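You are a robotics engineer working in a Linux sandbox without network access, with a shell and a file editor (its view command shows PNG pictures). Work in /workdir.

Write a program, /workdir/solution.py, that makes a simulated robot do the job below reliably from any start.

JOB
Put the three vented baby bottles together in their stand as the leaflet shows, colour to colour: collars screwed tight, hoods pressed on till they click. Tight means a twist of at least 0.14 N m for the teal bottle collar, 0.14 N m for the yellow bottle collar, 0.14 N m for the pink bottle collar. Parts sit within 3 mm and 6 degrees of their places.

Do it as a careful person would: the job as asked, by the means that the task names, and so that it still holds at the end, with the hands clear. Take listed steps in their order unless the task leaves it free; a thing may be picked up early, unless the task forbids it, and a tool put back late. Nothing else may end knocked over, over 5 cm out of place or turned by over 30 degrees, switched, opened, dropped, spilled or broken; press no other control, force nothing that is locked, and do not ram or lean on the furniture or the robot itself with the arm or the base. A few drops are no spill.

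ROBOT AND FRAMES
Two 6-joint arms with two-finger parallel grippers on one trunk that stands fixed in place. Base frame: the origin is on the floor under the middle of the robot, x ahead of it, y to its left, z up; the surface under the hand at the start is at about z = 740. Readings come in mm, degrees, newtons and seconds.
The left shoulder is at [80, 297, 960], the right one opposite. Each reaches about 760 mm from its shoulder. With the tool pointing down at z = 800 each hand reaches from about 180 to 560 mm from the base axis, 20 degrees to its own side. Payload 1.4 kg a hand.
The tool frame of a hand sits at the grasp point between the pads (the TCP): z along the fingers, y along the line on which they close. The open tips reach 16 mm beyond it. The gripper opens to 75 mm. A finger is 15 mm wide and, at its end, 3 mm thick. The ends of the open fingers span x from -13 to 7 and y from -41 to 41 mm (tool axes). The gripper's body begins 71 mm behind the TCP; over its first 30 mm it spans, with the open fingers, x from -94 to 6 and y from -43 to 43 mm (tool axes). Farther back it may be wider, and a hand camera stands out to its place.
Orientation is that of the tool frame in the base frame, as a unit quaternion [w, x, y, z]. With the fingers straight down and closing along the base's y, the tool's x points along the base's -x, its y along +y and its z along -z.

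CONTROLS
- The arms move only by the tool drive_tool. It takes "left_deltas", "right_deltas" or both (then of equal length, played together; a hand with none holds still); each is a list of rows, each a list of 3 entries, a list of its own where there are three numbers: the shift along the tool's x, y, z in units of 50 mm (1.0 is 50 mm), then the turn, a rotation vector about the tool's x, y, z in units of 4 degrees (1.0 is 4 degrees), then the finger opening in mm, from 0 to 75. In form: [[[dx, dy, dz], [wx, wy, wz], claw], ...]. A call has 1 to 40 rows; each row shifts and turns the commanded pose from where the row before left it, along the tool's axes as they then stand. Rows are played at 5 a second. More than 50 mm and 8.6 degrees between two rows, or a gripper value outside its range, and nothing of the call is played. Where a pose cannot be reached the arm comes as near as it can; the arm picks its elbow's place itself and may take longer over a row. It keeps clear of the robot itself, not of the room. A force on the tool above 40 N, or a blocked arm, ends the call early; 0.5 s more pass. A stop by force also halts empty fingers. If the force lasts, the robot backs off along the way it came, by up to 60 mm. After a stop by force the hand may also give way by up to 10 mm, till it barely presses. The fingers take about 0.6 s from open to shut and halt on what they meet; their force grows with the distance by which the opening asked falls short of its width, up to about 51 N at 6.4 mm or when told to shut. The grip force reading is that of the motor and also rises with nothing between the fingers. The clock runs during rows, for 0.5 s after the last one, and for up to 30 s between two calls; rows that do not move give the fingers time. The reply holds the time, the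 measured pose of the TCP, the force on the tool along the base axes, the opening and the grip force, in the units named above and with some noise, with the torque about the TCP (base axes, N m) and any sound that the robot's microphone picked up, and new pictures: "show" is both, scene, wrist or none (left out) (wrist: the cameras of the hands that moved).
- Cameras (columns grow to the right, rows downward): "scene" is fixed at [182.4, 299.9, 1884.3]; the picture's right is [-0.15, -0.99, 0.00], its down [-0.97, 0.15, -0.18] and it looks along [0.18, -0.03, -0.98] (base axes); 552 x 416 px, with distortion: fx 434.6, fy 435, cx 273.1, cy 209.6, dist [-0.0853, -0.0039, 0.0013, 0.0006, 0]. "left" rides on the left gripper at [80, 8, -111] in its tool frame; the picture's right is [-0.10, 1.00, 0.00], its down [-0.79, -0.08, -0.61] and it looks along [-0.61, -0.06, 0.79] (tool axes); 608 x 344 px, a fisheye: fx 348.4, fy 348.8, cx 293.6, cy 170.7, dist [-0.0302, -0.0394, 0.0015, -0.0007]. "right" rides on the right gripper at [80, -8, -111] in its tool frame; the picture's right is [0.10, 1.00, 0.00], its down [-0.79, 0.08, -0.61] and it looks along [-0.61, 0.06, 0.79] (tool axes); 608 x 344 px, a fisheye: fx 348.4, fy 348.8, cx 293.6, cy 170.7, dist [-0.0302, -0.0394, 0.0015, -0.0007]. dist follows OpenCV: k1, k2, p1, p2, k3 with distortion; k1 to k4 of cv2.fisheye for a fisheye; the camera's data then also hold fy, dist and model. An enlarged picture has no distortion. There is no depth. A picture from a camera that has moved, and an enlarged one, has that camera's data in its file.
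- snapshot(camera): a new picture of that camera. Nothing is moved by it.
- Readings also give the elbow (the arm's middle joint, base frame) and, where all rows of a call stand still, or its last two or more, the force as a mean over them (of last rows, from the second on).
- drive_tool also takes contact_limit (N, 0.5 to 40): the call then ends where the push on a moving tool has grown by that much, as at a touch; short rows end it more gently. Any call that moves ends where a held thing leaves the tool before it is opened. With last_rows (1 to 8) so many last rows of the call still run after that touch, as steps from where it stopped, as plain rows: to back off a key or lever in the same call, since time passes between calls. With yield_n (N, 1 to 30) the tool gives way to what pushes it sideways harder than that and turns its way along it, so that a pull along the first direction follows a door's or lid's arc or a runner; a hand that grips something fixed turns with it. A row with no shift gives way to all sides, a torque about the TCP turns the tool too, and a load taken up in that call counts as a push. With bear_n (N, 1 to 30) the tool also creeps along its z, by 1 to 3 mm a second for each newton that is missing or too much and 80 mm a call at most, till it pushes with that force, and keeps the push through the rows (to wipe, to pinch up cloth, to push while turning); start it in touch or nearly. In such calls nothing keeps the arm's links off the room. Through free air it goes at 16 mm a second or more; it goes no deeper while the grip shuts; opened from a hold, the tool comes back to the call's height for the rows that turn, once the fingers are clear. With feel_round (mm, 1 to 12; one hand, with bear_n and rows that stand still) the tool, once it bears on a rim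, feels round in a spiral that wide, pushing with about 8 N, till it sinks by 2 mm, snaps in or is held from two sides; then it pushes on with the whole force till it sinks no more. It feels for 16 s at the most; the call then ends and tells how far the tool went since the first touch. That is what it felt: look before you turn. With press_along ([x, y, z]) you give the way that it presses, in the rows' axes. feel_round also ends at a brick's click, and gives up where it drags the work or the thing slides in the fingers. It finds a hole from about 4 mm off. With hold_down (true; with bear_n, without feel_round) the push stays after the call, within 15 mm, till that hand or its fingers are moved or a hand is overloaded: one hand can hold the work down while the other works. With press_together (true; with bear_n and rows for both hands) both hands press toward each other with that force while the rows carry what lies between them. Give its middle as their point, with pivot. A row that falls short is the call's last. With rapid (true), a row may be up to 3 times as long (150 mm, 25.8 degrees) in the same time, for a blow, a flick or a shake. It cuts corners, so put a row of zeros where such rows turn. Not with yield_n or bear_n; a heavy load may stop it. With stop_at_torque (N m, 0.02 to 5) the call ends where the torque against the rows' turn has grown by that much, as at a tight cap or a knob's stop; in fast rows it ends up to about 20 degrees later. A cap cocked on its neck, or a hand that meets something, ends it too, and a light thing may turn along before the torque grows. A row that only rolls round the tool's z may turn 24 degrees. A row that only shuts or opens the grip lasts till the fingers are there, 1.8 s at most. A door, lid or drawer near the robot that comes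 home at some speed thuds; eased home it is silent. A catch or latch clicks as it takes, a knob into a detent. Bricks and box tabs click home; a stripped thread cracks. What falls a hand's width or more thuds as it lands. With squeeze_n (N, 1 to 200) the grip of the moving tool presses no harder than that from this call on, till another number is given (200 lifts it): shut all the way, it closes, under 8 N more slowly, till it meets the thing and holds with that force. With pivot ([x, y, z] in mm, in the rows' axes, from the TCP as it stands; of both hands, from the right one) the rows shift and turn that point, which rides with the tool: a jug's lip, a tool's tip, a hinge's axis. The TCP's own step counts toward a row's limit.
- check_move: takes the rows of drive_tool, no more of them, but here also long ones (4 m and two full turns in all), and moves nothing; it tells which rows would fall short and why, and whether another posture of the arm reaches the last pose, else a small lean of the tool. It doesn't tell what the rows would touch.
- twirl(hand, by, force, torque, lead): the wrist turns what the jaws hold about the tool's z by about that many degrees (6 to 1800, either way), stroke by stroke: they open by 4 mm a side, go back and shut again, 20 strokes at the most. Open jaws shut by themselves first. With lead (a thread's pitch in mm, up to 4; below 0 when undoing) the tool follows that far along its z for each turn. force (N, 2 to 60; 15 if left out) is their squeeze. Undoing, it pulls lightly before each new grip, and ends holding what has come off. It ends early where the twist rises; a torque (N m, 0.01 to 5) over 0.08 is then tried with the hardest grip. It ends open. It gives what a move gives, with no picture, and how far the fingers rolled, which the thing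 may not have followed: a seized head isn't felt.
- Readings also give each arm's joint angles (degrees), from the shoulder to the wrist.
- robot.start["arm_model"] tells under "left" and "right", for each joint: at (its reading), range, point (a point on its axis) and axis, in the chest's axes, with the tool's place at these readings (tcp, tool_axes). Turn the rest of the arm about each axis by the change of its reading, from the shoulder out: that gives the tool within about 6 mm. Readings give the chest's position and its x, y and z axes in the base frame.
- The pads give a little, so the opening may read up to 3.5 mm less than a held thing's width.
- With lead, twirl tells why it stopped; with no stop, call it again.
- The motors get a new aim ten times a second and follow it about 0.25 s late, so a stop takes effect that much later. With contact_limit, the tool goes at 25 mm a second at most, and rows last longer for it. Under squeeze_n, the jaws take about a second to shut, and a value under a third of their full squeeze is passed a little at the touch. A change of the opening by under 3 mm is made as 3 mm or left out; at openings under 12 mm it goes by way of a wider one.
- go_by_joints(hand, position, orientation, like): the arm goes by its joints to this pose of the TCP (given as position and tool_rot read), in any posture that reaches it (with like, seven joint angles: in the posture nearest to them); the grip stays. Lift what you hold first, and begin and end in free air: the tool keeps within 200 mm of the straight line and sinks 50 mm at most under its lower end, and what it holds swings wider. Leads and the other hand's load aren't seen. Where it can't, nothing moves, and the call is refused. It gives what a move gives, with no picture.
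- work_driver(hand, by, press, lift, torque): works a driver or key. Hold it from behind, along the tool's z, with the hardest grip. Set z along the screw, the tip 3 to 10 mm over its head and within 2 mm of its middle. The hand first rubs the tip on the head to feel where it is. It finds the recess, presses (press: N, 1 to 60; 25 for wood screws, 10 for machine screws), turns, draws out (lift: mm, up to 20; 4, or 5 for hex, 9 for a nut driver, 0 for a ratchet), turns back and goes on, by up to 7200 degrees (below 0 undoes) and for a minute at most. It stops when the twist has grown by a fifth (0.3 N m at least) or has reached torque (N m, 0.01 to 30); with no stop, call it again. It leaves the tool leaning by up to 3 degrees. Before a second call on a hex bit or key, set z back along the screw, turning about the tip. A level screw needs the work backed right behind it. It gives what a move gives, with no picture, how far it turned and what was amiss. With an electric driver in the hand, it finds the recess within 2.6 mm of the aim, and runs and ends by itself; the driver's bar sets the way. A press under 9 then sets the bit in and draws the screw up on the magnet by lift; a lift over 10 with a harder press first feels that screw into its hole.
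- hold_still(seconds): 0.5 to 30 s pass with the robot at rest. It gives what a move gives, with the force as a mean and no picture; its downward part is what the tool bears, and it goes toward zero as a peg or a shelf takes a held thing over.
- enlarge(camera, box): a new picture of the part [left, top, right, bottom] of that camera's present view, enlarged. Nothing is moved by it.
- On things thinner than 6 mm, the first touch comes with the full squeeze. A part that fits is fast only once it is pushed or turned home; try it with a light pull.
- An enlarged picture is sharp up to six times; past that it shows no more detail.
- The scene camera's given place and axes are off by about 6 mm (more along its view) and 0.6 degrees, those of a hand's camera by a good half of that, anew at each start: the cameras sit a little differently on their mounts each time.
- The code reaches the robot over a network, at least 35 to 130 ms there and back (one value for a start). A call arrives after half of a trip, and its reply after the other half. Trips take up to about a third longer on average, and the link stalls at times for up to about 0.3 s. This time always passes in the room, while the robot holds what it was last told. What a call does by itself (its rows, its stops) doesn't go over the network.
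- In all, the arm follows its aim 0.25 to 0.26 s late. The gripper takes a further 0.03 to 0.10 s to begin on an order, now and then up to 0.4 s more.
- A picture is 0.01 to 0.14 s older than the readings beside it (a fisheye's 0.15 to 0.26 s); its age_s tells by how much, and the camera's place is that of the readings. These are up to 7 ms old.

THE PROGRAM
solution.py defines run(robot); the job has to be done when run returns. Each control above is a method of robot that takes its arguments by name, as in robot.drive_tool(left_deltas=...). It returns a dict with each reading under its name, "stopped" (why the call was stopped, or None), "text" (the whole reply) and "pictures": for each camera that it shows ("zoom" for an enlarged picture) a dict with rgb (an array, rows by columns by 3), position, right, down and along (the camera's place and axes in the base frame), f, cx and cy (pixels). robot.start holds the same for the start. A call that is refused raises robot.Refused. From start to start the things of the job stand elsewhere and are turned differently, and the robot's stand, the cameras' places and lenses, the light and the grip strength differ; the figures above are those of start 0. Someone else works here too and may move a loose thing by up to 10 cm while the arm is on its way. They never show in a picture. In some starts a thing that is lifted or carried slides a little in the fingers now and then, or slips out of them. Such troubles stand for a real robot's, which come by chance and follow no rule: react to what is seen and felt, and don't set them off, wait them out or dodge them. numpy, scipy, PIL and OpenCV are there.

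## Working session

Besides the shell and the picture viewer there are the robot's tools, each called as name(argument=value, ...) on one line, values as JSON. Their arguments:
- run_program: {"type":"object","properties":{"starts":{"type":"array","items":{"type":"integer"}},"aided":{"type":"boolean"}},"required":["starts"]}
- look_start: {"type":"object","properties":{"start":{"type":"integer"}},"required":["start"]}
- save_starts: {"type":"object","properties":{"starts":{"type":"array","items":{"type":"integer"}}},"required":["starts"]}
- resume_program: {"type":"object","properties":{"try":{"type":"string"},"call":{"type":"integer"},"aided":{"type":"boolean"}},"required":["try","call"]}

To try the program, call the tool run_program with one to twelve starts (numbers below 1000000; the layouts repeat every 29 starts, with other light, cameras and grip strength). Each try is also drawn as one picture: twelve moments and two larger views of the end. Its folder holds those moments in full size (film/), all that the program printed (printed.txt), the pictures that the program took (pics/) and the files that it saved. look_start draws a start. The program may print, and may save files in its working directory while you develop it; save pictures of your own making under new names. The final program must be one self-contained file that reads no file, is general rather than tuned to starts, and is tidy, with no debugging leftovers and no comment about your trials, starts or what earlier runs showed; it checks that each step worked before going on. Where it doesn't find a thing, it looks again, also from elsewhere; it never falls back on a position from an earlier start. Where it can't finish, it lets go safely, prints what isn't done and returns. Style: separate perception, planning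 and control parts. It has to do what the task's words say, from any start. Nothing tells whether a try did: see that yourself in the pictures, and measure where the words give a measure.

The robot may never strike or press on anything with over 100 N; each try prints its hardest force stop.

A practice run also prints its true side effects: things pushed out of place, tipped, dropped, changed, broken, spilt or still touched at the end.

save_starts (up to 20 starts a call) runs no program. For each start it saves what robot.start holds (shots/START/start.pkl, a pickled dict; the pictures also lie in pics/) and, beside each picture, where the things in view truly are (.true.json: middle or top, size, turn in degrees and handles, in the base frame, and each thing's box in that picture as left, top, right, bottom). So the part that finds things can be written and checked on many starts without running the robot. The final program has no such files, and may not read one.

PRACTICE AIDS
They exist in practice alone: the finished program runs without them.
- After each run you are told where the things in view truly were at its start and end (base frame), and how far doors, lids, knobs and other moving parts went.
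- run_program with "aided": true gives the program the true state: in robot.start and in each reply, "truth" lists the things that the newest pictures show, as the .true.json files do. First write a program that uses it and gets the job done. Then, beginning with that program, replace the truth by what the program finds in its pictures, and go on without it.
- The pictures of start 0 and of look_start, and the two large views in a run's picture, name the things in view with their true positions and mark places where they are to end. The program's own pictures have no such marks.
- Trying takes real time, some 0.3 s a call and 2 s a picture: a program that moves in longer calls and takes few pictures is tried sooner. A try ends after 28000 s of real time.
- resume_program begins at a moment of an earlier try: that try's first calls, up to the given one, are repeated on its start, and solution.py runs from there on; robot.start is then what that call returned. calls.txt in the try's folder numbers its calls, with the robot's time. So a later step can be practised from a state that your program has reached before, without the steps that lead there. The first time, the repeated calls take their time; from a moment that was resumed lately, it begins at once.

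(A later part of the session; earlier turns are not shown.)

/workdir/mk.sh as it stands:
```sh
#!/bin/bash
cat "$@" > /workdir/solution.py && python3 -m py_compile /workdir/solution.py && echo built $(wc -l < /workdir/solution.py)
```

```bash
cd /workdir && cat src/g_control.py
```

```text
# ======================================================================================
# Control, part 1: two soft arms with friction in their joints.
# ======================================================================================

class Rig:
    """The link to the robot: keeps both arms' readings up to date and notes what is heard."""

    def __init__(self, robot, models):
        self.robot, self.heard, self.thudded = robot, "", False
        self.arms = {side: Arm(self, models[side], robot.start) for side in SIDES}

    def drive(self, arm, rows, **options):
        try:
            reply = self.robot.drive_tool(**{arm.side + "_deltas": rows}, **options)
        except self.robot.Refused as refusal:
            raise Setback("a move was refused") from refusal
        sounds = " ".join(line for line in reply["text"].splitlines() if line.startswith("heard"))
        self.heard, self.thudded = self.heard + sounds, self.thudded or "thud" in sounds
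        for each in self.arms.values():
            each.read(reply)
        if reply["stopped"] or "out of reach" in reply["text"]:
            self.aim_anew(reply)
            raise Setback(reply["stopped"] or "the arm can't get there")

    def aim_anew(self, reply):
        """After a call that has ended early, the rows go on from where the hands are."""
        for side, arm in self.arms.items():
            if reply["stopped"] or f"{side} hand out of reach" in reply["text"]:
                arm.aim = forward(side, arm.q)
            if f"{side} hand out of reach" in reply["text"]:
                with contextlib.suppress(self.robot.Refused):
                    arm.read(self.robot.go_by_joints(hand=side, position=reply[side + "_position"],
                                                     orientation=reply[side + "_tool_rot"]))


class Arm:
    """Drives one arm in joint space. Each joint's aim leads the joint by what its friction takes."""

    STIFFNESS = np.array([80.0, 80.0, 80.0, 10.0, 10.0, 10.0])
    FRICTION = np.array([0.45, 0.55, 0.98, 1.14, 0.95, 0.9]) * DEG
    FRICTION_BY_LOAD = np.array([0, 0.12, 0, 0.11, 0, 0]) * DEG
    SAG = np.array([0, -0.32, -0.15, -0.03, 0, 0]) * DEG
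    LAG = np.array([0, 0, 0, 0.09, 0.09, 0.09])
    LEAST_STEP = np.array([0.03, 0.03, 0.03, 0.06, 0.08, 0.15]) * DEG
    PLAY = 0.12 * DEG
    SCATTER = np.array([0.1, 0.17, 0.25, 0.25, 0.2, 0.15]) * DEG
    DRIFT = np.r_[np.full(3, 0.45), np.full(3, 0.06 * DEG)]
    FINE = [0, 1, 3]
    RUN_UP = np.array([0.45, -1.2, 0, -1.0, 0, 0]) * DEG

    def __init__(self, rig, model, readings):
        self.rig, self.side, self.model = rig, model.side, model
        self.read(readings)
        self.aim, self.claw = forward(self.side, self.q), self.gap
        self.slack, self.held, self.taken = np.zeros(6), None, None

    def read(self, reply):
        side, s = self.side, SIDES[self.side]
        j = reply[side + "_joint angles"]
        q = np.array([s * j[0], j[1], j[3], j[4], s * (j[5] - 90), s * j[6]]) * DEG
        shifts = jacobian(side, q)[:3]
        missing = np.array(reply[side + "_position"]) - forward(side, q)[0]
        self.q = q + shifts.T @ np.linalg.solve(shifts @ shifts.T + np.eye(3) * (0.2 / (0.03 * DEG)) ** 2, missing)
        self.gap = float(np.clip(reply[side + "_finger_gap"], 0, WIDEST))
        self.moment = np.array(reply[side + "_moment"])

    def pose(self):
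        return self.model.tool(self.q, self.slack)

    def where(self, spot):
        """Where a spot that rides with the tool is."""
        tcp, axes = self.pose()
        return tcp + axes @ spot

    def play(self, aims):
        """Sends joint aims as rows of tool steps, one aim to a row unless the step is too long."""
        rows, poses = [], []
        tcp, axes = self.aim
        for goal, goal_axes in zip(*forward(self.side, np.array(aims))):
            shift, spin = goal - tcp, turn_of(axes.T @ goal_axes)
            parts = int(max(np.linalg.norm(shift) / 49, np.linalg.norm(spin) / (8.5 * DEG))) + 1
            for _ in range(parts):
                rows.append([(axes.T @ shift / parts / 50).tolist(), (spin / parts / (4 * DEG)).tolist(), self.claw])
                tcp, axes = tcp + shift / parts, axes @ turn(spin / parts)
                poses.append((tcp, axes))
        for first in range(0, len(rows), 40):
            self.rig.drive(self, rows[first:first + 40])
            self.aim = poses[first:first + 40][-1]

    def follow(self, path, push=0.0, free=False):
        """Takes the joints along a path, a point to a row: through free air, or pushing down with some force."""
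        if (freedom(np.array(path)) < min(freedom(self.q), 0) - 2 * DEG).any():
            raise Setback("the way leads out of reach")
        aims, leads, start, at, way = [], [], self.q, self.q, np.zeros(6)
        for q, force in zip(path, np.broadcast_to(push, len(path))):
            going = np.abs(q - at) > self.LEAST_STEP
            way, step = np.where(going, np.sign(q - at), way), np.where(going, q - at, 0)
            at, self.slack = at + step, np.clip(self.slack + step / self.PLAY, -1, 1)
            tcp, axes = forward(self.side, q)
            load = jacobian(self.side, q, tcp + axes @ PINCH)[2] * -force / 1000
            aims.append(at + self.SAG + load / self.STIFFNESS)
            leads.append(way * (self.FRICTION + self.FRICTION_BY_LOAD * np.abs(weight_torques(self.side, q))))
        speeds = np.gradient(np.array([self.q, *path, path[-1]]), 0.2, axis=0)[1:-1]
        self.play([*(np.array(aims) + leads + speeds * self.LAG), *(aims[-1] + k * leads[-1] for k in (1, 0.5))])
        if free:
            self.trim(path[-1], (way != 0) | (np.abs(self.q - start) > self.SCATTER))

    def trim(self, goal, moved):
        """The pose that the rows add up to drifts from the one reckoned here; what the joints miss by tells how far."""
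        rates = (np.linalg.inv(jacobian(self.side, self.q)) * self.DRIFT / self.SCATTER[:, None])[moved]
        misses = np.clip((self.q - goal) / self.SCATTER, -3.5, 3.5)[moved]
        drift = self.DRIFT * np.linalg.solve(rates.T @ rates + np.eye(6), rates.T @ misses)
        self.aim = self.aim[0] + drift[:3], turn(drift[3:]) @ self.aim[1]

    def travel(self, path, pace=34.0, **manner):
        """Goes along a fine path of joint angles at about pace mm to a row, starting and ending gently."""
        path = np.array([self.q, *path])
        tcps, axes = forward(self.side, path)
        turns = np.arccos(np.clip(((axes[1:] * axes[:-1]).sum((1, 2)) - 1) / 2, -1, 1))
        steps = np.max([np.linalg.norm(np.diff(tcps, axis=0), axis=1) / pace, turns / (6 * DEG),
                        np.abs(np.diff(path[:, 1:4], axis=0)).max(1) / (5 * DEG)], axis=0)
        lengths = np.r_[0, np.cumsum(np.nan_to_num(steps))]
        count = int(lengths[-1] + 4)
        speed = np.minimum(np.minimum(np.arange(count) + 1, (count - np.arange(count)) ** 2 / 5), 3)
        marks = lengths[-1] * np.cumsum(speed) / speed.sum()
        self.follow(np.array([np.interp(marks, lengths, angles) for angles in path.T]).T, **manner)

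    def rise(self, turns):
        """Turns the joints slowly by these angles, as far as their limits allow."""
        self.travel(np.clip(np.linspace(self.q, self.q + turns, 4)[1:], JOINT_LOW + DEG, JOINT_HIGH - DEG), pace=14)

    def glide(self, tcp, axes, pace=12.0):
        """Takes the pinch point along a straight line; where it must, the tool leans outward to stay within reach."""
        start, start_axes = self.where(PINCH), self.pose()[1]
        share = np.linspace(0, 1, 9)[1:, None]
        turns = Rotation.from_rotvec(share * turn_of(axes @ start_axes.T)).as_matrix() @ start_axes
        leans = (rot_z(self.q[0]) @ rot_y(np.arange(20) * -DEG) @ rot_z(-self.q[0]))[:, None] @ turns
        slack = np.clip(self.slack + np.nan_to_num(self.model.joints(tcp, axes) - self.q) / self.PLAY, -1, 1)
        q = self.model.joints(start + (tcp + axes @ PINCH - start) * share - leans @ PINCH, leans, slack)
        self.travel(q[(freedom(q) > DEG).argmax(0), np.arange(len(share))], pace)

    def fine_step(self, spot, goal):
        """The turns of base, shoulder and pitch joint that take a spot of the tool to a goal, and their levers."""
        step, levers = np.zeros((2, 6))
        for _ in range(3):
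            tcp, axes = self.model.tool(self.q + step, self.slack)
            point = forward(self.side, self.q + step)[0] + axes @ spot
            rates = jacobian(self.side, self.q + step, point)[:3, self.FINE]
            step[self.FINE] += np.linalg.solve(rates, goal - tcp - axes @ spot)
            levers[self.FINE] = np.linalg.norm(rates, axis=0)
        return step, levers

    def settle(self, spot, goal, across, height=np.inf):
        """Repeats a short run-up with each joint that friction has left off its mark; tells whether any was.

        With no tolerance in height the shoulder stays, so that sinking is all that is left to do.
        """
        steer = np.zeros(6)
        for attempt in range(8):
            step, levers = self.fine_step(spot, goal)
            off = np.abs(step) * levers > [across, height, 1, across, 1, 1]
            if not off.any():
                break
            steer += 0.3 * step * off * (attempt > 0)
            play = (-np.sign(self.RUN_UP) - self.slack) * self.model.errors[ArmModel.PLAY]
            stroke = np.outer((0.7, 1, 1, 0.6, 0.3, 0.1, 0), self.RUN_UP)
            self.follow(self.q + off * (step + play + steer + stroke), free=True)
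        return attempt > 0

    def sink(self, spot, height):
        """Lowers a spot of the tool to a height by the shoulder alone, which keeps it on a known arc."""
        step = np.zeros(6)
        step[1] = (height - self.where(spot)[2]) / jacobian(self.side, self.q, self.where(spot))[2, 1]
        self.follow([self.q + k * step for k in (0.25, 0.5, 0.7, 0.85, 0.95, 1)])

    def orbit(self, centre, axis, angle, push=0.0, advance=0.0, start=None):
        """Turns the hand clockwise round an axis through its pinch point, from its present axes or from start."""
        share = np.linspace(0, 1, int(abs(angle) / (5 * DEG)) + 2)[1:, None]
        axes = Rotation.from_rotvec(-share * angle * axis).as_matrix() @ (self.pose()[1] if start is None else start)
        self.travel(self.model.joints(centre - share * advance * axis - axes @ PINCH, axes), push=push)

    def grip(self, opening, squeeze=None):
        self.claw = float(min(opening, WIDEST))
        self.rig.drive(self, [[[0, 0, 0], [0, 0, 0], self.claw]] * 2, **({"squeeze_n": squeeze} if squeeze else {}))
```

```bash
cd /workdir && cat src/h_job.py
```

```text
# ======================================================================================
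# Control, part 2: the skills. Each checks its outcome and raises Setback if it failed.
# ======================================================================================

class Hands:
    RUN_DOWN = 570 * DEG
    SCREW_PUSH = 11.0
    TIGHT = 0.55
    SCREWED_SEAT = 104.0
    TRIES_WITH_GRIP = 2

    def __init__(self, rig, eyes, planner):
        self.rig, self.arms, self.eyes, self.planner = rig, rig.arms, eyes, planner
        self.last_handled, self.last_grip, self.tries_with_grip = None, None, 0

    def other(self, arm):
        return self.arms[OTHER_SIDE[arm.side]]

    def nearest(self, part):
        return self.arms["left" if part.foot[1] > 0 else "right"]

    def go(self, arm, goal, more=()):
        arm.travel(self.planner.route(arm, goal, more), free=True)

    def park(self, arm):
        goal = (WAITING if arm.held else PARKED)[arm.side]
        if np.abs(arm.q - goal).max() > 5 * DEG:
            self.go(arm, goal)

    def use(self, side):
        """An arm, with the other one out of its way; if the two block each other, this one backs off first."""
        arm = self.arms[side]
        try:
            self.park(self.other(arm))
        except Setback:
            self.park(arm)
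            self.park(self.other(arm))
        return arm

    def inspect(self, arm, landmark, near):
        """Makes sure from well above that a loose part or the stand is still where it was, or finds it close by."""
        self.last_handled = arm, landmark
        group = self.eyes.known("well") if landmark.kind == "well" else [landmark]
        for q in self.planner.vantages(arm, landmark, near):
            self.go(arm, q)
            view = self.eyes.look(arm, toppled=not stands(landmark))
            if arm.held:
                self.eyes.refit_held(view, arm)
            if landmark not in self.eyes.merits:
                break
            if set(group) & set(self.eyes.confirmed):
                return
            self.eyes.doubt(group)
        for body in group:
            self.eyes.forget(body)
        raise Setback(f"the {landmark} is not where it was")

    def reach_for(self, arm, part, held, axes):
        """Brings the open fingers round a part; returns the part as measured on the way."""
        tcp, axes = carrying(held, part, axes)
        arm.grip(opening_for(part))
        self.go(arm, arm.model.joints(tcp - APPROACH * axes[:, 2], axes))
        self.eyes.doubt([part])
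        seen = self.eyes.locate(self.eyes.look(arm, toppled=not stands(part)), part, sway_of(part), faint=True)
        if seen is None:
            self.eyes.forget(part)
            raise Setback(f"the {part} is not to be seen in front of the hand")
        tcp, axes = carrying(held, seen, axes)
        arm.glide(tcp + 1.5 * UP, axes)
        arm.settle(PINCH, tcp + axes @ PINCH, 1.8, 1.5)
        in_tool = seen.within(*arm.pose())
        view = self.eyes.look(arm, toppled=not stands(part))
        seen = self.eyes.relocate(view, in_tool.carried(*arm.pose()), pinched_at(held))
        arm.settle(PINCH, seen.at(pinched_at(held)), 3.0, 2.8)
        return seen

    def close_on(self, arm, part):
        how = HANDLING[part.kind]
        arm.grip(how.width + 7)
        arm.grip(0, how.squeeze)
        if not self.grips(arm, part):
            raise Setback(f"the fingers missed the {part} and stopped {arm.gap:.0f} mm apart")

    def grips(self, arm, part):
        return arm.claw == 0 and HANDLING[part.kind].least < arm.gap < HANDLING[part.kind].width + 5

    def leave(self, arm, part):
        """Opens the fingers and draws them back along themselves."""
        arm.grip(opening_for(part))
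        arm.held = None
        tcp, axes = arm.pose()
        arm.glide(tcp - APPROACH * axes[:, 2] + 2 * UP, axes)

    def pick(self, move, well=None):
        """Picks up a loose part, or the top one out of a well."""
        self.last_grip = move.side, move.held
        arm, part = self.use(move.side), move.part
        _, axes = self.planner.stance(arm.side, move.held, part)
        self.inspect(arm, well or part, arm.model.joints(*carrying(move.held, part, axes)))
        part = well.contents()[-1] if well else part
        if part.colour != move.held.colour:
            raise Setback(f"the {move.held} has turned out to be {part.colour}")
        cost, axes = self.planner.stance(arm.side, move.held, part)
        if cost > min(move.cost + Planner.DIRECT, Planner.HOPELESS):
            raise Setback(f"the {part} needs another grip")
        seen = self.reach_for(arm, part, move.held, axes)
        self.close_on(arm, part)
        tcp, axes = arm.pose()
        arm.held = arm.taken = centred(seen.within(tcp, axes))
        self.tries_with_grip = 0
        if well:
            well.stack.pop()
        self.eyes.forget(part)
        arm.glide(tcp + way_out(part, axes), axes)
        return arm

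    def put_down(self, arm, spot):
        """Stands the held part on the table."""
        _, axes = self.planner.stance(arm.side, arm.held, spot)
        for height in (70, 14):
            tcp, axes = carrying(arm.held, spot.moved(spot.foot + height * UP), axes)
            if height == 70:
                self.go(arm, arm.model.joints(tcp, axes))
            else:
                arm.glide(tcp, axes)
            self.eyes.refit_held(self.eyes.look(arm), arm)
        arm.glide(*carrying(arm.held, spot.moved(spot.foot - 2.5 * UP), axes), pace=5)
        xy = arm.where(arm.held.foot)[:2]
        part = spot.moved(np.r_[xy, TABLE], UP) if comes_to_stand(spot) else spot.moved(np.r_[xy, spot.foot[2]])
        self.last_handled = arm, part
        self.leave(arm, part)
        self.eyes.note(part, 3, (2, 2, 0.3) if stands(spot) else (4, 4, 0.3))

    def sight_seat(self, arm, well):
        """Measures the held part and, if the picture has room for it, its seat; returns the seat."""
        view = self.eyes.look(arm)
        if not (self.grips(arm, arm.held) and self.eyes.refit_held(view, arm)):
            raise Setback(f"the {arm.held} is not to be seen in the fingers")
        if well not in self.eyes.merits:
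            raise Setback(f"the {well} is not where it was")
        return self.eyes.seat(view, well, arm.held)

    def insert(self, arm, well):
        """Sets the held part into a well, or onto what the well holds."""
        self.tries_with_grip += 1
        how = HANDLING[arm.held.kind]
        seat = arm.held.moved(well.at(how.seat), UP)
        _, axes = self.planner.stance(arm.side, arm.held, seat)
        self.inspect(arm, well, arm.model.joints(*carrying(arm.held, seat, axes)))
        seat = seat.moved(well.at(how.seat))
        tcp, axes = carrying(arm.held, seat, self.planner.stance(arm.side, arm.held, seat)[1])
        self.go(arm, arm.model.joints(tcp + way_out(seat, axes), axes))
        self.sight_seat(arm, well)
        if self.rig.thudded:
            raise Setback("something has fallen")
        self.rig.heard = ""
        for beyond, hover in ((0, 9), (-0.5, 14), (-1.5, 14)):
            home, short = self.lower(arm, well, axes, beyond, hover)
            if seat.kind == "hood":
                home = "snap" in self.rig.heard or home and self.press_home(arm)
            if home or short > how.narrow + 6:
                break
        if not home and (seat.kind == "hood" or short > max(5.5, how.slack + 2)):
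            self.withdraw(arm, well, seat)
            raise Setback(f"the {seat} doesn't go home")
        well.stack.append(seat.moved(how.seat * UP))
        self.last_handled = arm, seat
        self.leave(arm, seat)
        self.eyes.atlas.loosen(well, (1, 1, 0))
        if seat.kind != "hood":
            self.check_seated(arm, well)

    def withdraw(self, arm, well, seat):
        """Lifts a part that has jammed, to be gripped anew, and makes sure of what was under it."""
        self.tries_with_grip = self.TRIES_WITH_GRIP
        tcp, axes = arm.pose()
        arm.glide(tcp + way_out(seat, axes), axes, pace=6)
        if well.stack:
            self.check_seated(arm, well)

    def lower(self, arm, well, axes, beyond, hover):
        """Lines the held part up, hovering over its seat or a little beyond, and lets it down.

        Tells whether it is home, and by how much it has stopped short.
        """
        how, aside = HANDLING[arm.held.kind], beyond * unit(axes[:, 0] * [-1, -1, 0])
        arm.glide(*carrying(arm.held, arm.held.moved(well.at(how.seat + how.narrow + hover), UP), axes), pace=8)
        for _ in range(2):
            mouth = self.sight_seat(arm, well).at(how.mouth) + aside
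            if not arm.settle(arm.held.at(how.mouth), mouth + how.narrow * UP, 1.5 if how.narrow > 20 else 0.7):
                break
        if how.narrow > 20:
            arm.sink(arm.held.foot, mouth[2] + how.narrow - 5)
            arm.glide(*carrying(arm.held, arm.held.moved(mouth - 3 * UP, UP), axes), pace=6)
        else:
            arm.sink(arm.held.at(how.mouth), mouth[2] - 4)
        seat = self.sight_seat(arm, well)
        part = arm.held.carried(*arm.pose())
        return misfit(part, seat, squeezed=True) < 1, (part.at(how.mouth) - seat.at(how.mouth))[2]

    def press_home(self, arm):
        """Pushes the held hood down harder and harder until it clicks."""
        q = arm.q
        arm.grip(0, 42)
        with contextlib.suppress(Setback):
            for force in (12, 18, 23, 27, 31, 34):
                arm.follow([q, q], push=[force - 3, force])
                if "snap" in self.rig.heard:
                    break
            arm.follow([arm.q] * 3, push=[0.6 * force, 0.25 * force, 0])
        return "snap" in self.rig.heard

    def views_of(self, arm, part):
        """Looks at a part from where the hand is and then, as long as more is asked for, from other sides."""
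        yield self.eyes.look(arm)
        for q in self.planner.vantages(arm, part, arm.q):
            self.go(arm, q)
            yield self.eyes.look(arm)

    def check_seated(self, arm, well):
        """Looks whether the top part in a well sits as it should; if in doubt, from other sides too."""
        part, sightings = well.contents()[-1], []
        for count, view in enumerate(self.views_of(arm, part)):
            sightings += filter(None, [self.eyes.audit(view, well)])
            if len(sightings) == 3 or count == 0 and sightings and sightings[0].misfit < 0.65:
                break
        sightings.sort(key=lambda sighting: sighting.misfit)
        if not sightings or np.median([sighting.misfit for sighting in sightings]) > 1:
            well.stack.pop()
            self.last_handled = arm, part
            if sightings:
                self.eyes.note(sightings[len(sightings) // 2].part, 3, (2, 2, 2))
            elif well.stack:
                self.check_seated(arm, well)
            raise Setback(f"the {part} doesn't sit right")

    def check_stand(self):
        """After a fall: makes sure of the parts that only rest on the bottles."""
        for well in self.eyes.known("well"):
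            if top_of(well) in ("vent", "teat", "collar"):
                self.check_seated(self.use(self.nearest(well).side), well)
        self.rig.thudded = False

    def run_down(self, well):
        """Screws a collar down its bottle's neck in the stand, stroke by stroke."""
        collar = well.contents()[-1]
        side, held, axes, stroke = self.planner.screwing(collar)
        self.last_grip = side, held
        arm = self.use(side)
        self.inspect(arm, well, arm.model.joints(*carrying(held, collar, axes)))
        collar = self.reach_for(arm, well.contents()[-1], held, axes)
        top, bottom = collar.at(HANDLING["collar"].grip), well.at(self.SCREWED_SEAT + HANDLING["collar"].grip)
        top[2] = min(top[2], bottom[2] + 6)
        strokes = int(np.ceil(self.RUN_DOWN / stroke))
        for k in range(strokes):
            self.close_on(arm, collar)
            centre = np.r_[top[:2], max(top[2] - 5 * k / strokes, bottom[2])]
            arm.orbit(centre, UP, stroke, self.SCREW_PUSH, 5 / strokes, axes)
            arm.follow([arm.q] * 2)
            if k + 1 < strokes:
                arm.grip(opening_for(collar))
                centre[2] = max(centre[2] - 5 / strokes, bottom[2])
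                arm.orbit(centre, UP, -stroke, start=rot_z(-stroke) @ axes)
                arm.settle(PINCH, centre, 2.0, 2.0)
        self.leave(arm, collar)
        heights = (self.eyes.collar_height(view, well) for view in self.views_of(arm, collar))
        if not any(height < self.SCREWED_SEAT + 2.5 for height in heights):
            raise Setback(f"the {collar} hasn't gone down its thread")
        self.eyes.unite(well.colour)

    def tighten(self, arm):
        """Has the other hand hold the bottle, and turns the collar until it stops hard."""
        helper = self.other(arm)
        place, axes, stroke, held, helper_axes = self.planner.meeting(arm, helper)
        self.go(arm, arm.model.joints(*carrying(arm.held, place, axes)))
        self.eyes.refit_held(self.eyes.look(arm), arm)
        tcp, axes = arm.pose()
        bottle = arm.held.carried(tcp, axes)
        in_the_way = [tcp + hand_points(arm.side, WIDEST) @ axes.T, bottle.points(2.5)]
        goal, helper_axes = carrying(held, bottle, helper_axes)
        helper.grip(WIDEST)
        self.go(helper, helper.model.joints(goal - APPROACH * helper_axes[:, 2], helper_axes), in_the_way)
        helper.glide(goal, helper_axes)
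        helper.settle(PINCH, goal + helper_axes @ PINCH, 2.5, 2.5)
        try:
            helper.grip(59)
            helper.grip(0, 40)
            if not self.grips(helper, bottle):
                raise Setback(f"the second hand missed the {bottle}")
            arm.grip(0, 42)
            return self.turn_to_stop(arm, bottle.axis, stroke)
        finally:
            if self.grips(arm, bottle):
                self.leave(helper, bottle)
                self.go(helper, PARKED[helper.side], in_the_way)
            elif self.grips(helper, bottle):
                arm.held = None
                helper.held = helper.taken = bottle.within(*helper.pose())

    def turn_to_stop(self, arm, axis, stroke):
        centre, start = arm.where(PINCH), arm.pose()[1]
        for _ in range(5):
            for angle in np.arange(0, stroke, 5 * DEG):
                arm.orbit(centre, axis, 5 * DEG, start=turn(-angle * axis) @ start)
                if arm.moment @ axis > self.TIGHT:
                    arm.follow([arm.q] * 2)
                    return
            arm.grip(66)
            arm.orbit(centre, axis, -stroke, start=turn(-stroke * axis) @ start)
            arm.settle(PINCH, centre, 2.0, 2.0)
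            self.close_on(arm, arm.held)
        raise Setback(f"the collar of the {arm.held} doesn't come tight")

    def recover(self):
        """After a setback: notes what has left the fingers, and takes the hands up and away from the things."""
        self.planner.failed_grips += filter(None, [self.last_grip])
        self.last_grip = None
        for arm in self.arms.values():
            if arm.held and not self.grips(arm, arm.held):
                self.last_handled = arm, resting(arm.held, arm.where(PINCH)[:2])
                arm.held = None
            with contextlib.suppress(Setback):
                if not arm.held:
                    arm.grip(max(arm.claw, arm.gap + 18))
                if arm.where(PINCH)[2] < 930:
                    self.get_clear(arm)

    def get_clear(self, arm):
        """Raises a hand; if it can't rise, the other arm makes room and this one goes back to its place."""
        try:
            arm.rise(9 * Planner.RAISE)
        except Setback:
            self.other(arm).rise(12 * Planner.RAISE + 12 * Planner.UNFOLD)
            arm.rise(9 * Planner.RAISE)
            self.park(arm)


# ======================================================================================
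# The job: the leaflet's steps in their order, each for all three bottles.
# ======================================================================================

class Job:
    STEPS = ("bottle", "vent", "teat", "collar", "hood")
    PATIENCE = 28

    def __init__(self, robot):
        atlas = Atlas()
        self.rig = Rig(robot, atlas.models)
        self.eyes = Eyes(robot, self.rig.arms, atlas)
        self.planner = Planner(self.eyes, self.rig.arms)
        self.hands = Hands(self.rig, self.eyes, self.planner)
        self.tight, self.unfound, self.searches = set(), 0, 0

    def done(self, step, colour):
        kinds = [part.kind for part in self.eyes.stacks[colour]]
        if step == "collar":
            return "capped" in kinds and colour in self.tight
        return step in kinds or step != "hood" and ("capped", colour) in self.eyes.inventory

    def undone(self):
        return [(step, colour) for step in self.STEPS for colour in COLOURS if not self.done(step, colour)]

    def carry_out(self):
        self.survey()
        rounds = collections.Counter()
        while self.undone():
            step = self.undone()[0][0]
            rounds[step] += 1
            if rounds[step] > self.PATIENCE:
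                raise Setback(f"the {step}s take too many tries")
            to_do = self.undone()
            try:
                self.advance(step)
            except Setback as setback:
                print(f"Trying again: {setback}.")
                self.hands.recover()
            if len(self.undone()) < len(to_do):
                self.planner.failed_grips.clear()

    def survey(self):
        for arm in self.rig.arms.values():
            arm.travel(np.linspace(arm.q, PARKED[arm.side], 9))
        views = [self.eyes.look(survey=True)]
        self.eyes.slabs = sum(find_fixtures(views), [])
        for arm in self.rig.arms.values():
            for q in LOOKOUTS[arm.side]:
                arm.travel(np.linspace(arm.q, q, 9))
                views.append(self.eyes.look(arm, survey=True))
            arm.travel(np.linspace(arm.q, PARKED[arm.side], 9))
        self.eyes.slabs = sum(find_fixtures(views), [])

    def lookouts(self):
        """Cameras and postures for a search: round the part last handled or the stand, then all over the table."""
        spots = [self.hands.last_handled] if self.hands.last_handled else []
        if any(part.kind == "well" for part in self.eyes.missing()):
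            spots += [(self.hands.nearest(well), well) for well in self.eyes.known("well")[:2]]
        for arm, part in spots:
            for q in self.planner.vantages(arm, part, arm.q):
                yield arm, q
        yield None, None
        self.searches += 1
        aside = np.array([-8, 0, 0, 0, 0, 50]) * DEG * np.sin(2.0 * self.searches)
        for arm in self.rig.arms.values():
            for q in [WAITING[arm.side]] if arm.held else LOOKOUTS[arm.side] + aside:
                yield arm, q

    def search(self):
        for arm, q in self.lookouts():
            if not self.eyes.missing():
                return
            if arm:
                self.hands.go(self.hands.use(arm.side), q)
            else:
                for arm_in_the_way in self.rig.arms.values():
                    self.hands.park(arm_in_the_way)
            self.eyes.look(arm, toppled=True)

    def advance(self, step):
        """Does the next thing that this step of the leaflet needs."""
        if self.rig.thudded:
            self.hands.check_stand()
        if len(self.eyes.missing()) > self.unfound:
            self.search()
        self.unfound = len(self.eyes.missing())
        wells = [self.eyes.well(colour) for colour in COLOURS if not self.done(step, colour)]
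        if None in wells:
            self.unfound = 0
            raise Setback("the stand is not to be seen")
        wells.sort(key=lambda well: -well.foot[0])
        for arm in self.rig.arms.values():
            if arm.held:
                free = [well for well in wells if takes(well, arm.held) and not self.eyes.lying_on(well)]
                return self.deliver(self.hands.use(arm.side), free)
        for well in wells:
            if step == "collar" and top_of(well) == "collar":
                return self.hands.run_down(well)
            if step == "collar" and top_of(well) == "capped":
                bottle = well.contents()[-1]
                costs = self.planner.grips(bottle) + self.planner.seatings(bottle)
                return self.hands.pick(self.planner.move(bottle, costs), well)
        self.fetch(step, wells)

    def candidates(self, kind, well, count):
        if kind == "bottle":
            self.name_bottles()
        parts = self.eyes.known(kind)[:count] if kind in ("vent", "teat") else self.eyes.known(kind, well.colour)[:1]
        return [part for part in self.eyes.lying_on(well) if takes(well, part)] or parts

    def name_bottles(self):
        """Gives the last bottle the colour that is left over, and looks again at those whose band wasn't seen."""
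        bottles = self.eyes.known("bottle")
        named = {body.colour for body in bottles + self.eyes.stacked() if body.kind == "bottle"}
        nameless = [body for body in bottles if not body.colour]
        if len(nameless) == 1 and len(set(COLOURS) - named) == 1:
            nameless[0].colour, = set(COLOURS) - named
        elif nameless and set(COLOURS) - named:
            bottle = nameless[0]
            arm = self.hands.use(self.hands.nearest(bottle).side)
            if not any(bottle.colour for _ in self.hands.views_of(arm, bottle)):
                self.eyes.forget(bottle)
            raise Setback("a bottle's colour wasn't known")

    def fetch(self, step, wells):
        errands, homes = [], {}
        for rank, well in enumerate(wells):
            kind = "capped" if step == "collar" and not well.stack else step
            seat = Body(kind, None if kind in ("vent", "teat") else well.colour, well.at(HANDLING[kind].seat))
            errands += [(part, seat, 3 * rank) for part in self.candidates(kind, well, len(wells))]
            homes[seat] = well
        if not errands:
            self.unfound = 0
            raise Setback(f"no {step} is to be seen")
        move, seat = self.planner.best_move(errands)
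        if move.cost > Planner.HOPELESS:
            self.eyes.forget(move.part)
            raise Setback(f"there is no way to take the {move.part} where it seems to be")
        arm = self.hands.pick(move)
        if move.spot:
            self.hands.put_down(arm, move.spot)
        else:
            self.deliver(arm, [homes[seat]])

    def deliver(self, arm, wells):
        """Takes the part in a hand to one of these wells, or failing that stands it on the table."""
        if arm.held.kind == "capped" and arm.held.colour not in self.tight:
            self.hands.tighten(arm)
            self.tight.add(arm.held.colour)
        for well in wells if self.hands.tries_with_grip < Hands.TRIES_WITH_GRIP else ():
            if self.planner.can_seat(arm, arm.held.moved(well.at(HANDLING[arm.held.kind].seat), UP)):
                return self.hands.insert(arm, well)
        self.hands.put_down(arm, self.planner.stopover(arm))

    def stand_back(self):
        """Puts down whatever is still held and takes the hands away."""
        for arm in 2 * list(self.rig.arms.values()):
            try:
                if arm.held:
                    self.hands.put_down(self.hands.use(arm.side), self.planner.stopover(arm))
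                self.hands.park(arm)
            except Setback:
                self.hands.recover()

    def report(self):
        undone = [f"{colour} {step}" for step, colour in self.undone()]
        print("Not done: " + ", ".join(undone) + "." if undone else "All three bottles are put together.")


def run(robot):
    job = Job(robot)
    for phase in (job.carry_out, job.stand_back):
        try:
            phase()
        except (Setback, robot.Refused) as trouble:
            print(f"Stopping: {trouble}.")
    job.report()
```

```bash
cd /workdir && ./mk.sh src/[a-z]_*.py && grep -nE "open\(|pickle|truth|import |print\(|TODO|trace|debug|start [0-9]" solution.py; awk 'length > 120' solution.py | wc -l; python3 -m pyflakes solution.py 2>&1 | head; sed -n 1,60p solution.py; md5sum solution.py
```

```text
built 2402
1:import collections
2:import contextlib
3:import copy
4:import functools
5:import itertools
7:import cv2
8:import numpy as np
9:from scipy.linalg import block_diag
10:from scipy.spatial.transform import Rotation
2262:                print(f"Trying again: {setback}.")
2392:        print("Not done: " + ", ".join(undone) + "." if undone else "All three bottles are put together.")
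2401:            print(f"Stopping: {trouble}.")
0
python3.13: No module named pyflakes
import collections
import contextlib
import copy
import functools
import itertools

import cv2
import numpy as np
from scipy.linalg import block_diag
from scipy.spatial.transform import Rotation

# ======================================================================================
# Geometry: rotations and the arms' kinematics. Lengths are in mm, angles in radians.
# ======================================================================================

TABLE = 740.0
UP = np.array([0.0, 0.0, 1.0])
DEG = np.pi / 180
SIDES = {"left": -1, "right": 1}
OTHER_SIDE = {"left": "right", "right": "left"}
POINTING_DOWN = np.diag([-1.0, 1.0, -1.0])
UPPER_ARM = 264.0
FOREARM = np.array([245.0, 0.0, 60.0])
WRIST_LINK = 74.0
WRIST_TO_TCP = np.array([44.0, 0.0, 166.3])
PINCH = np.array([1.5, 0.0, 11.0])
WIDEST = 75.0
JOINT_LOW = np.array([-110, -70, 27, -83, -80, -112]) * DEG
JOINT_HIGH = np.array([110, 110, 165, 84, 80, 112]) * DEG


def rot(axis, angle):
    """Rotation matrices about one of the three axes, for an angle or an array of angles."""
    i, j = (axis + 1) % 3, (axis + 2) % 3
    matrix = np.zeros(np.shape(angle) + (3, 3))
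    matrix[..., axis, axis] = 1
    matrix[..., i, i] = matrix[..., j, j] = np.cos(angle)
    matrix[..., j, i] = np.sin(angle)
    matrix[..., i, j] = -matrix[..., j, i]
    return matrix


rot_x, rot_y, rot_z = (functools.partial(rot, axis) for axis in range(3))


def turn(vector):
    """The rotation matrix of a rotation vector."""
    return cv2.Rodrigues(np.array(vector, float))[0]


def turn_of(matrix):
    """The rotation vector of a rotation matrix."""
    return Rotation.from_matrix(matrix).as_rotvec()


def unit(v):
    return v / (np.linalg.norm(v, axis=-1, keepdims=True) + 1e-12)


def swing(a, b):
bd36205fe15e80855d15c99c51b8a9e4  solution.py
```

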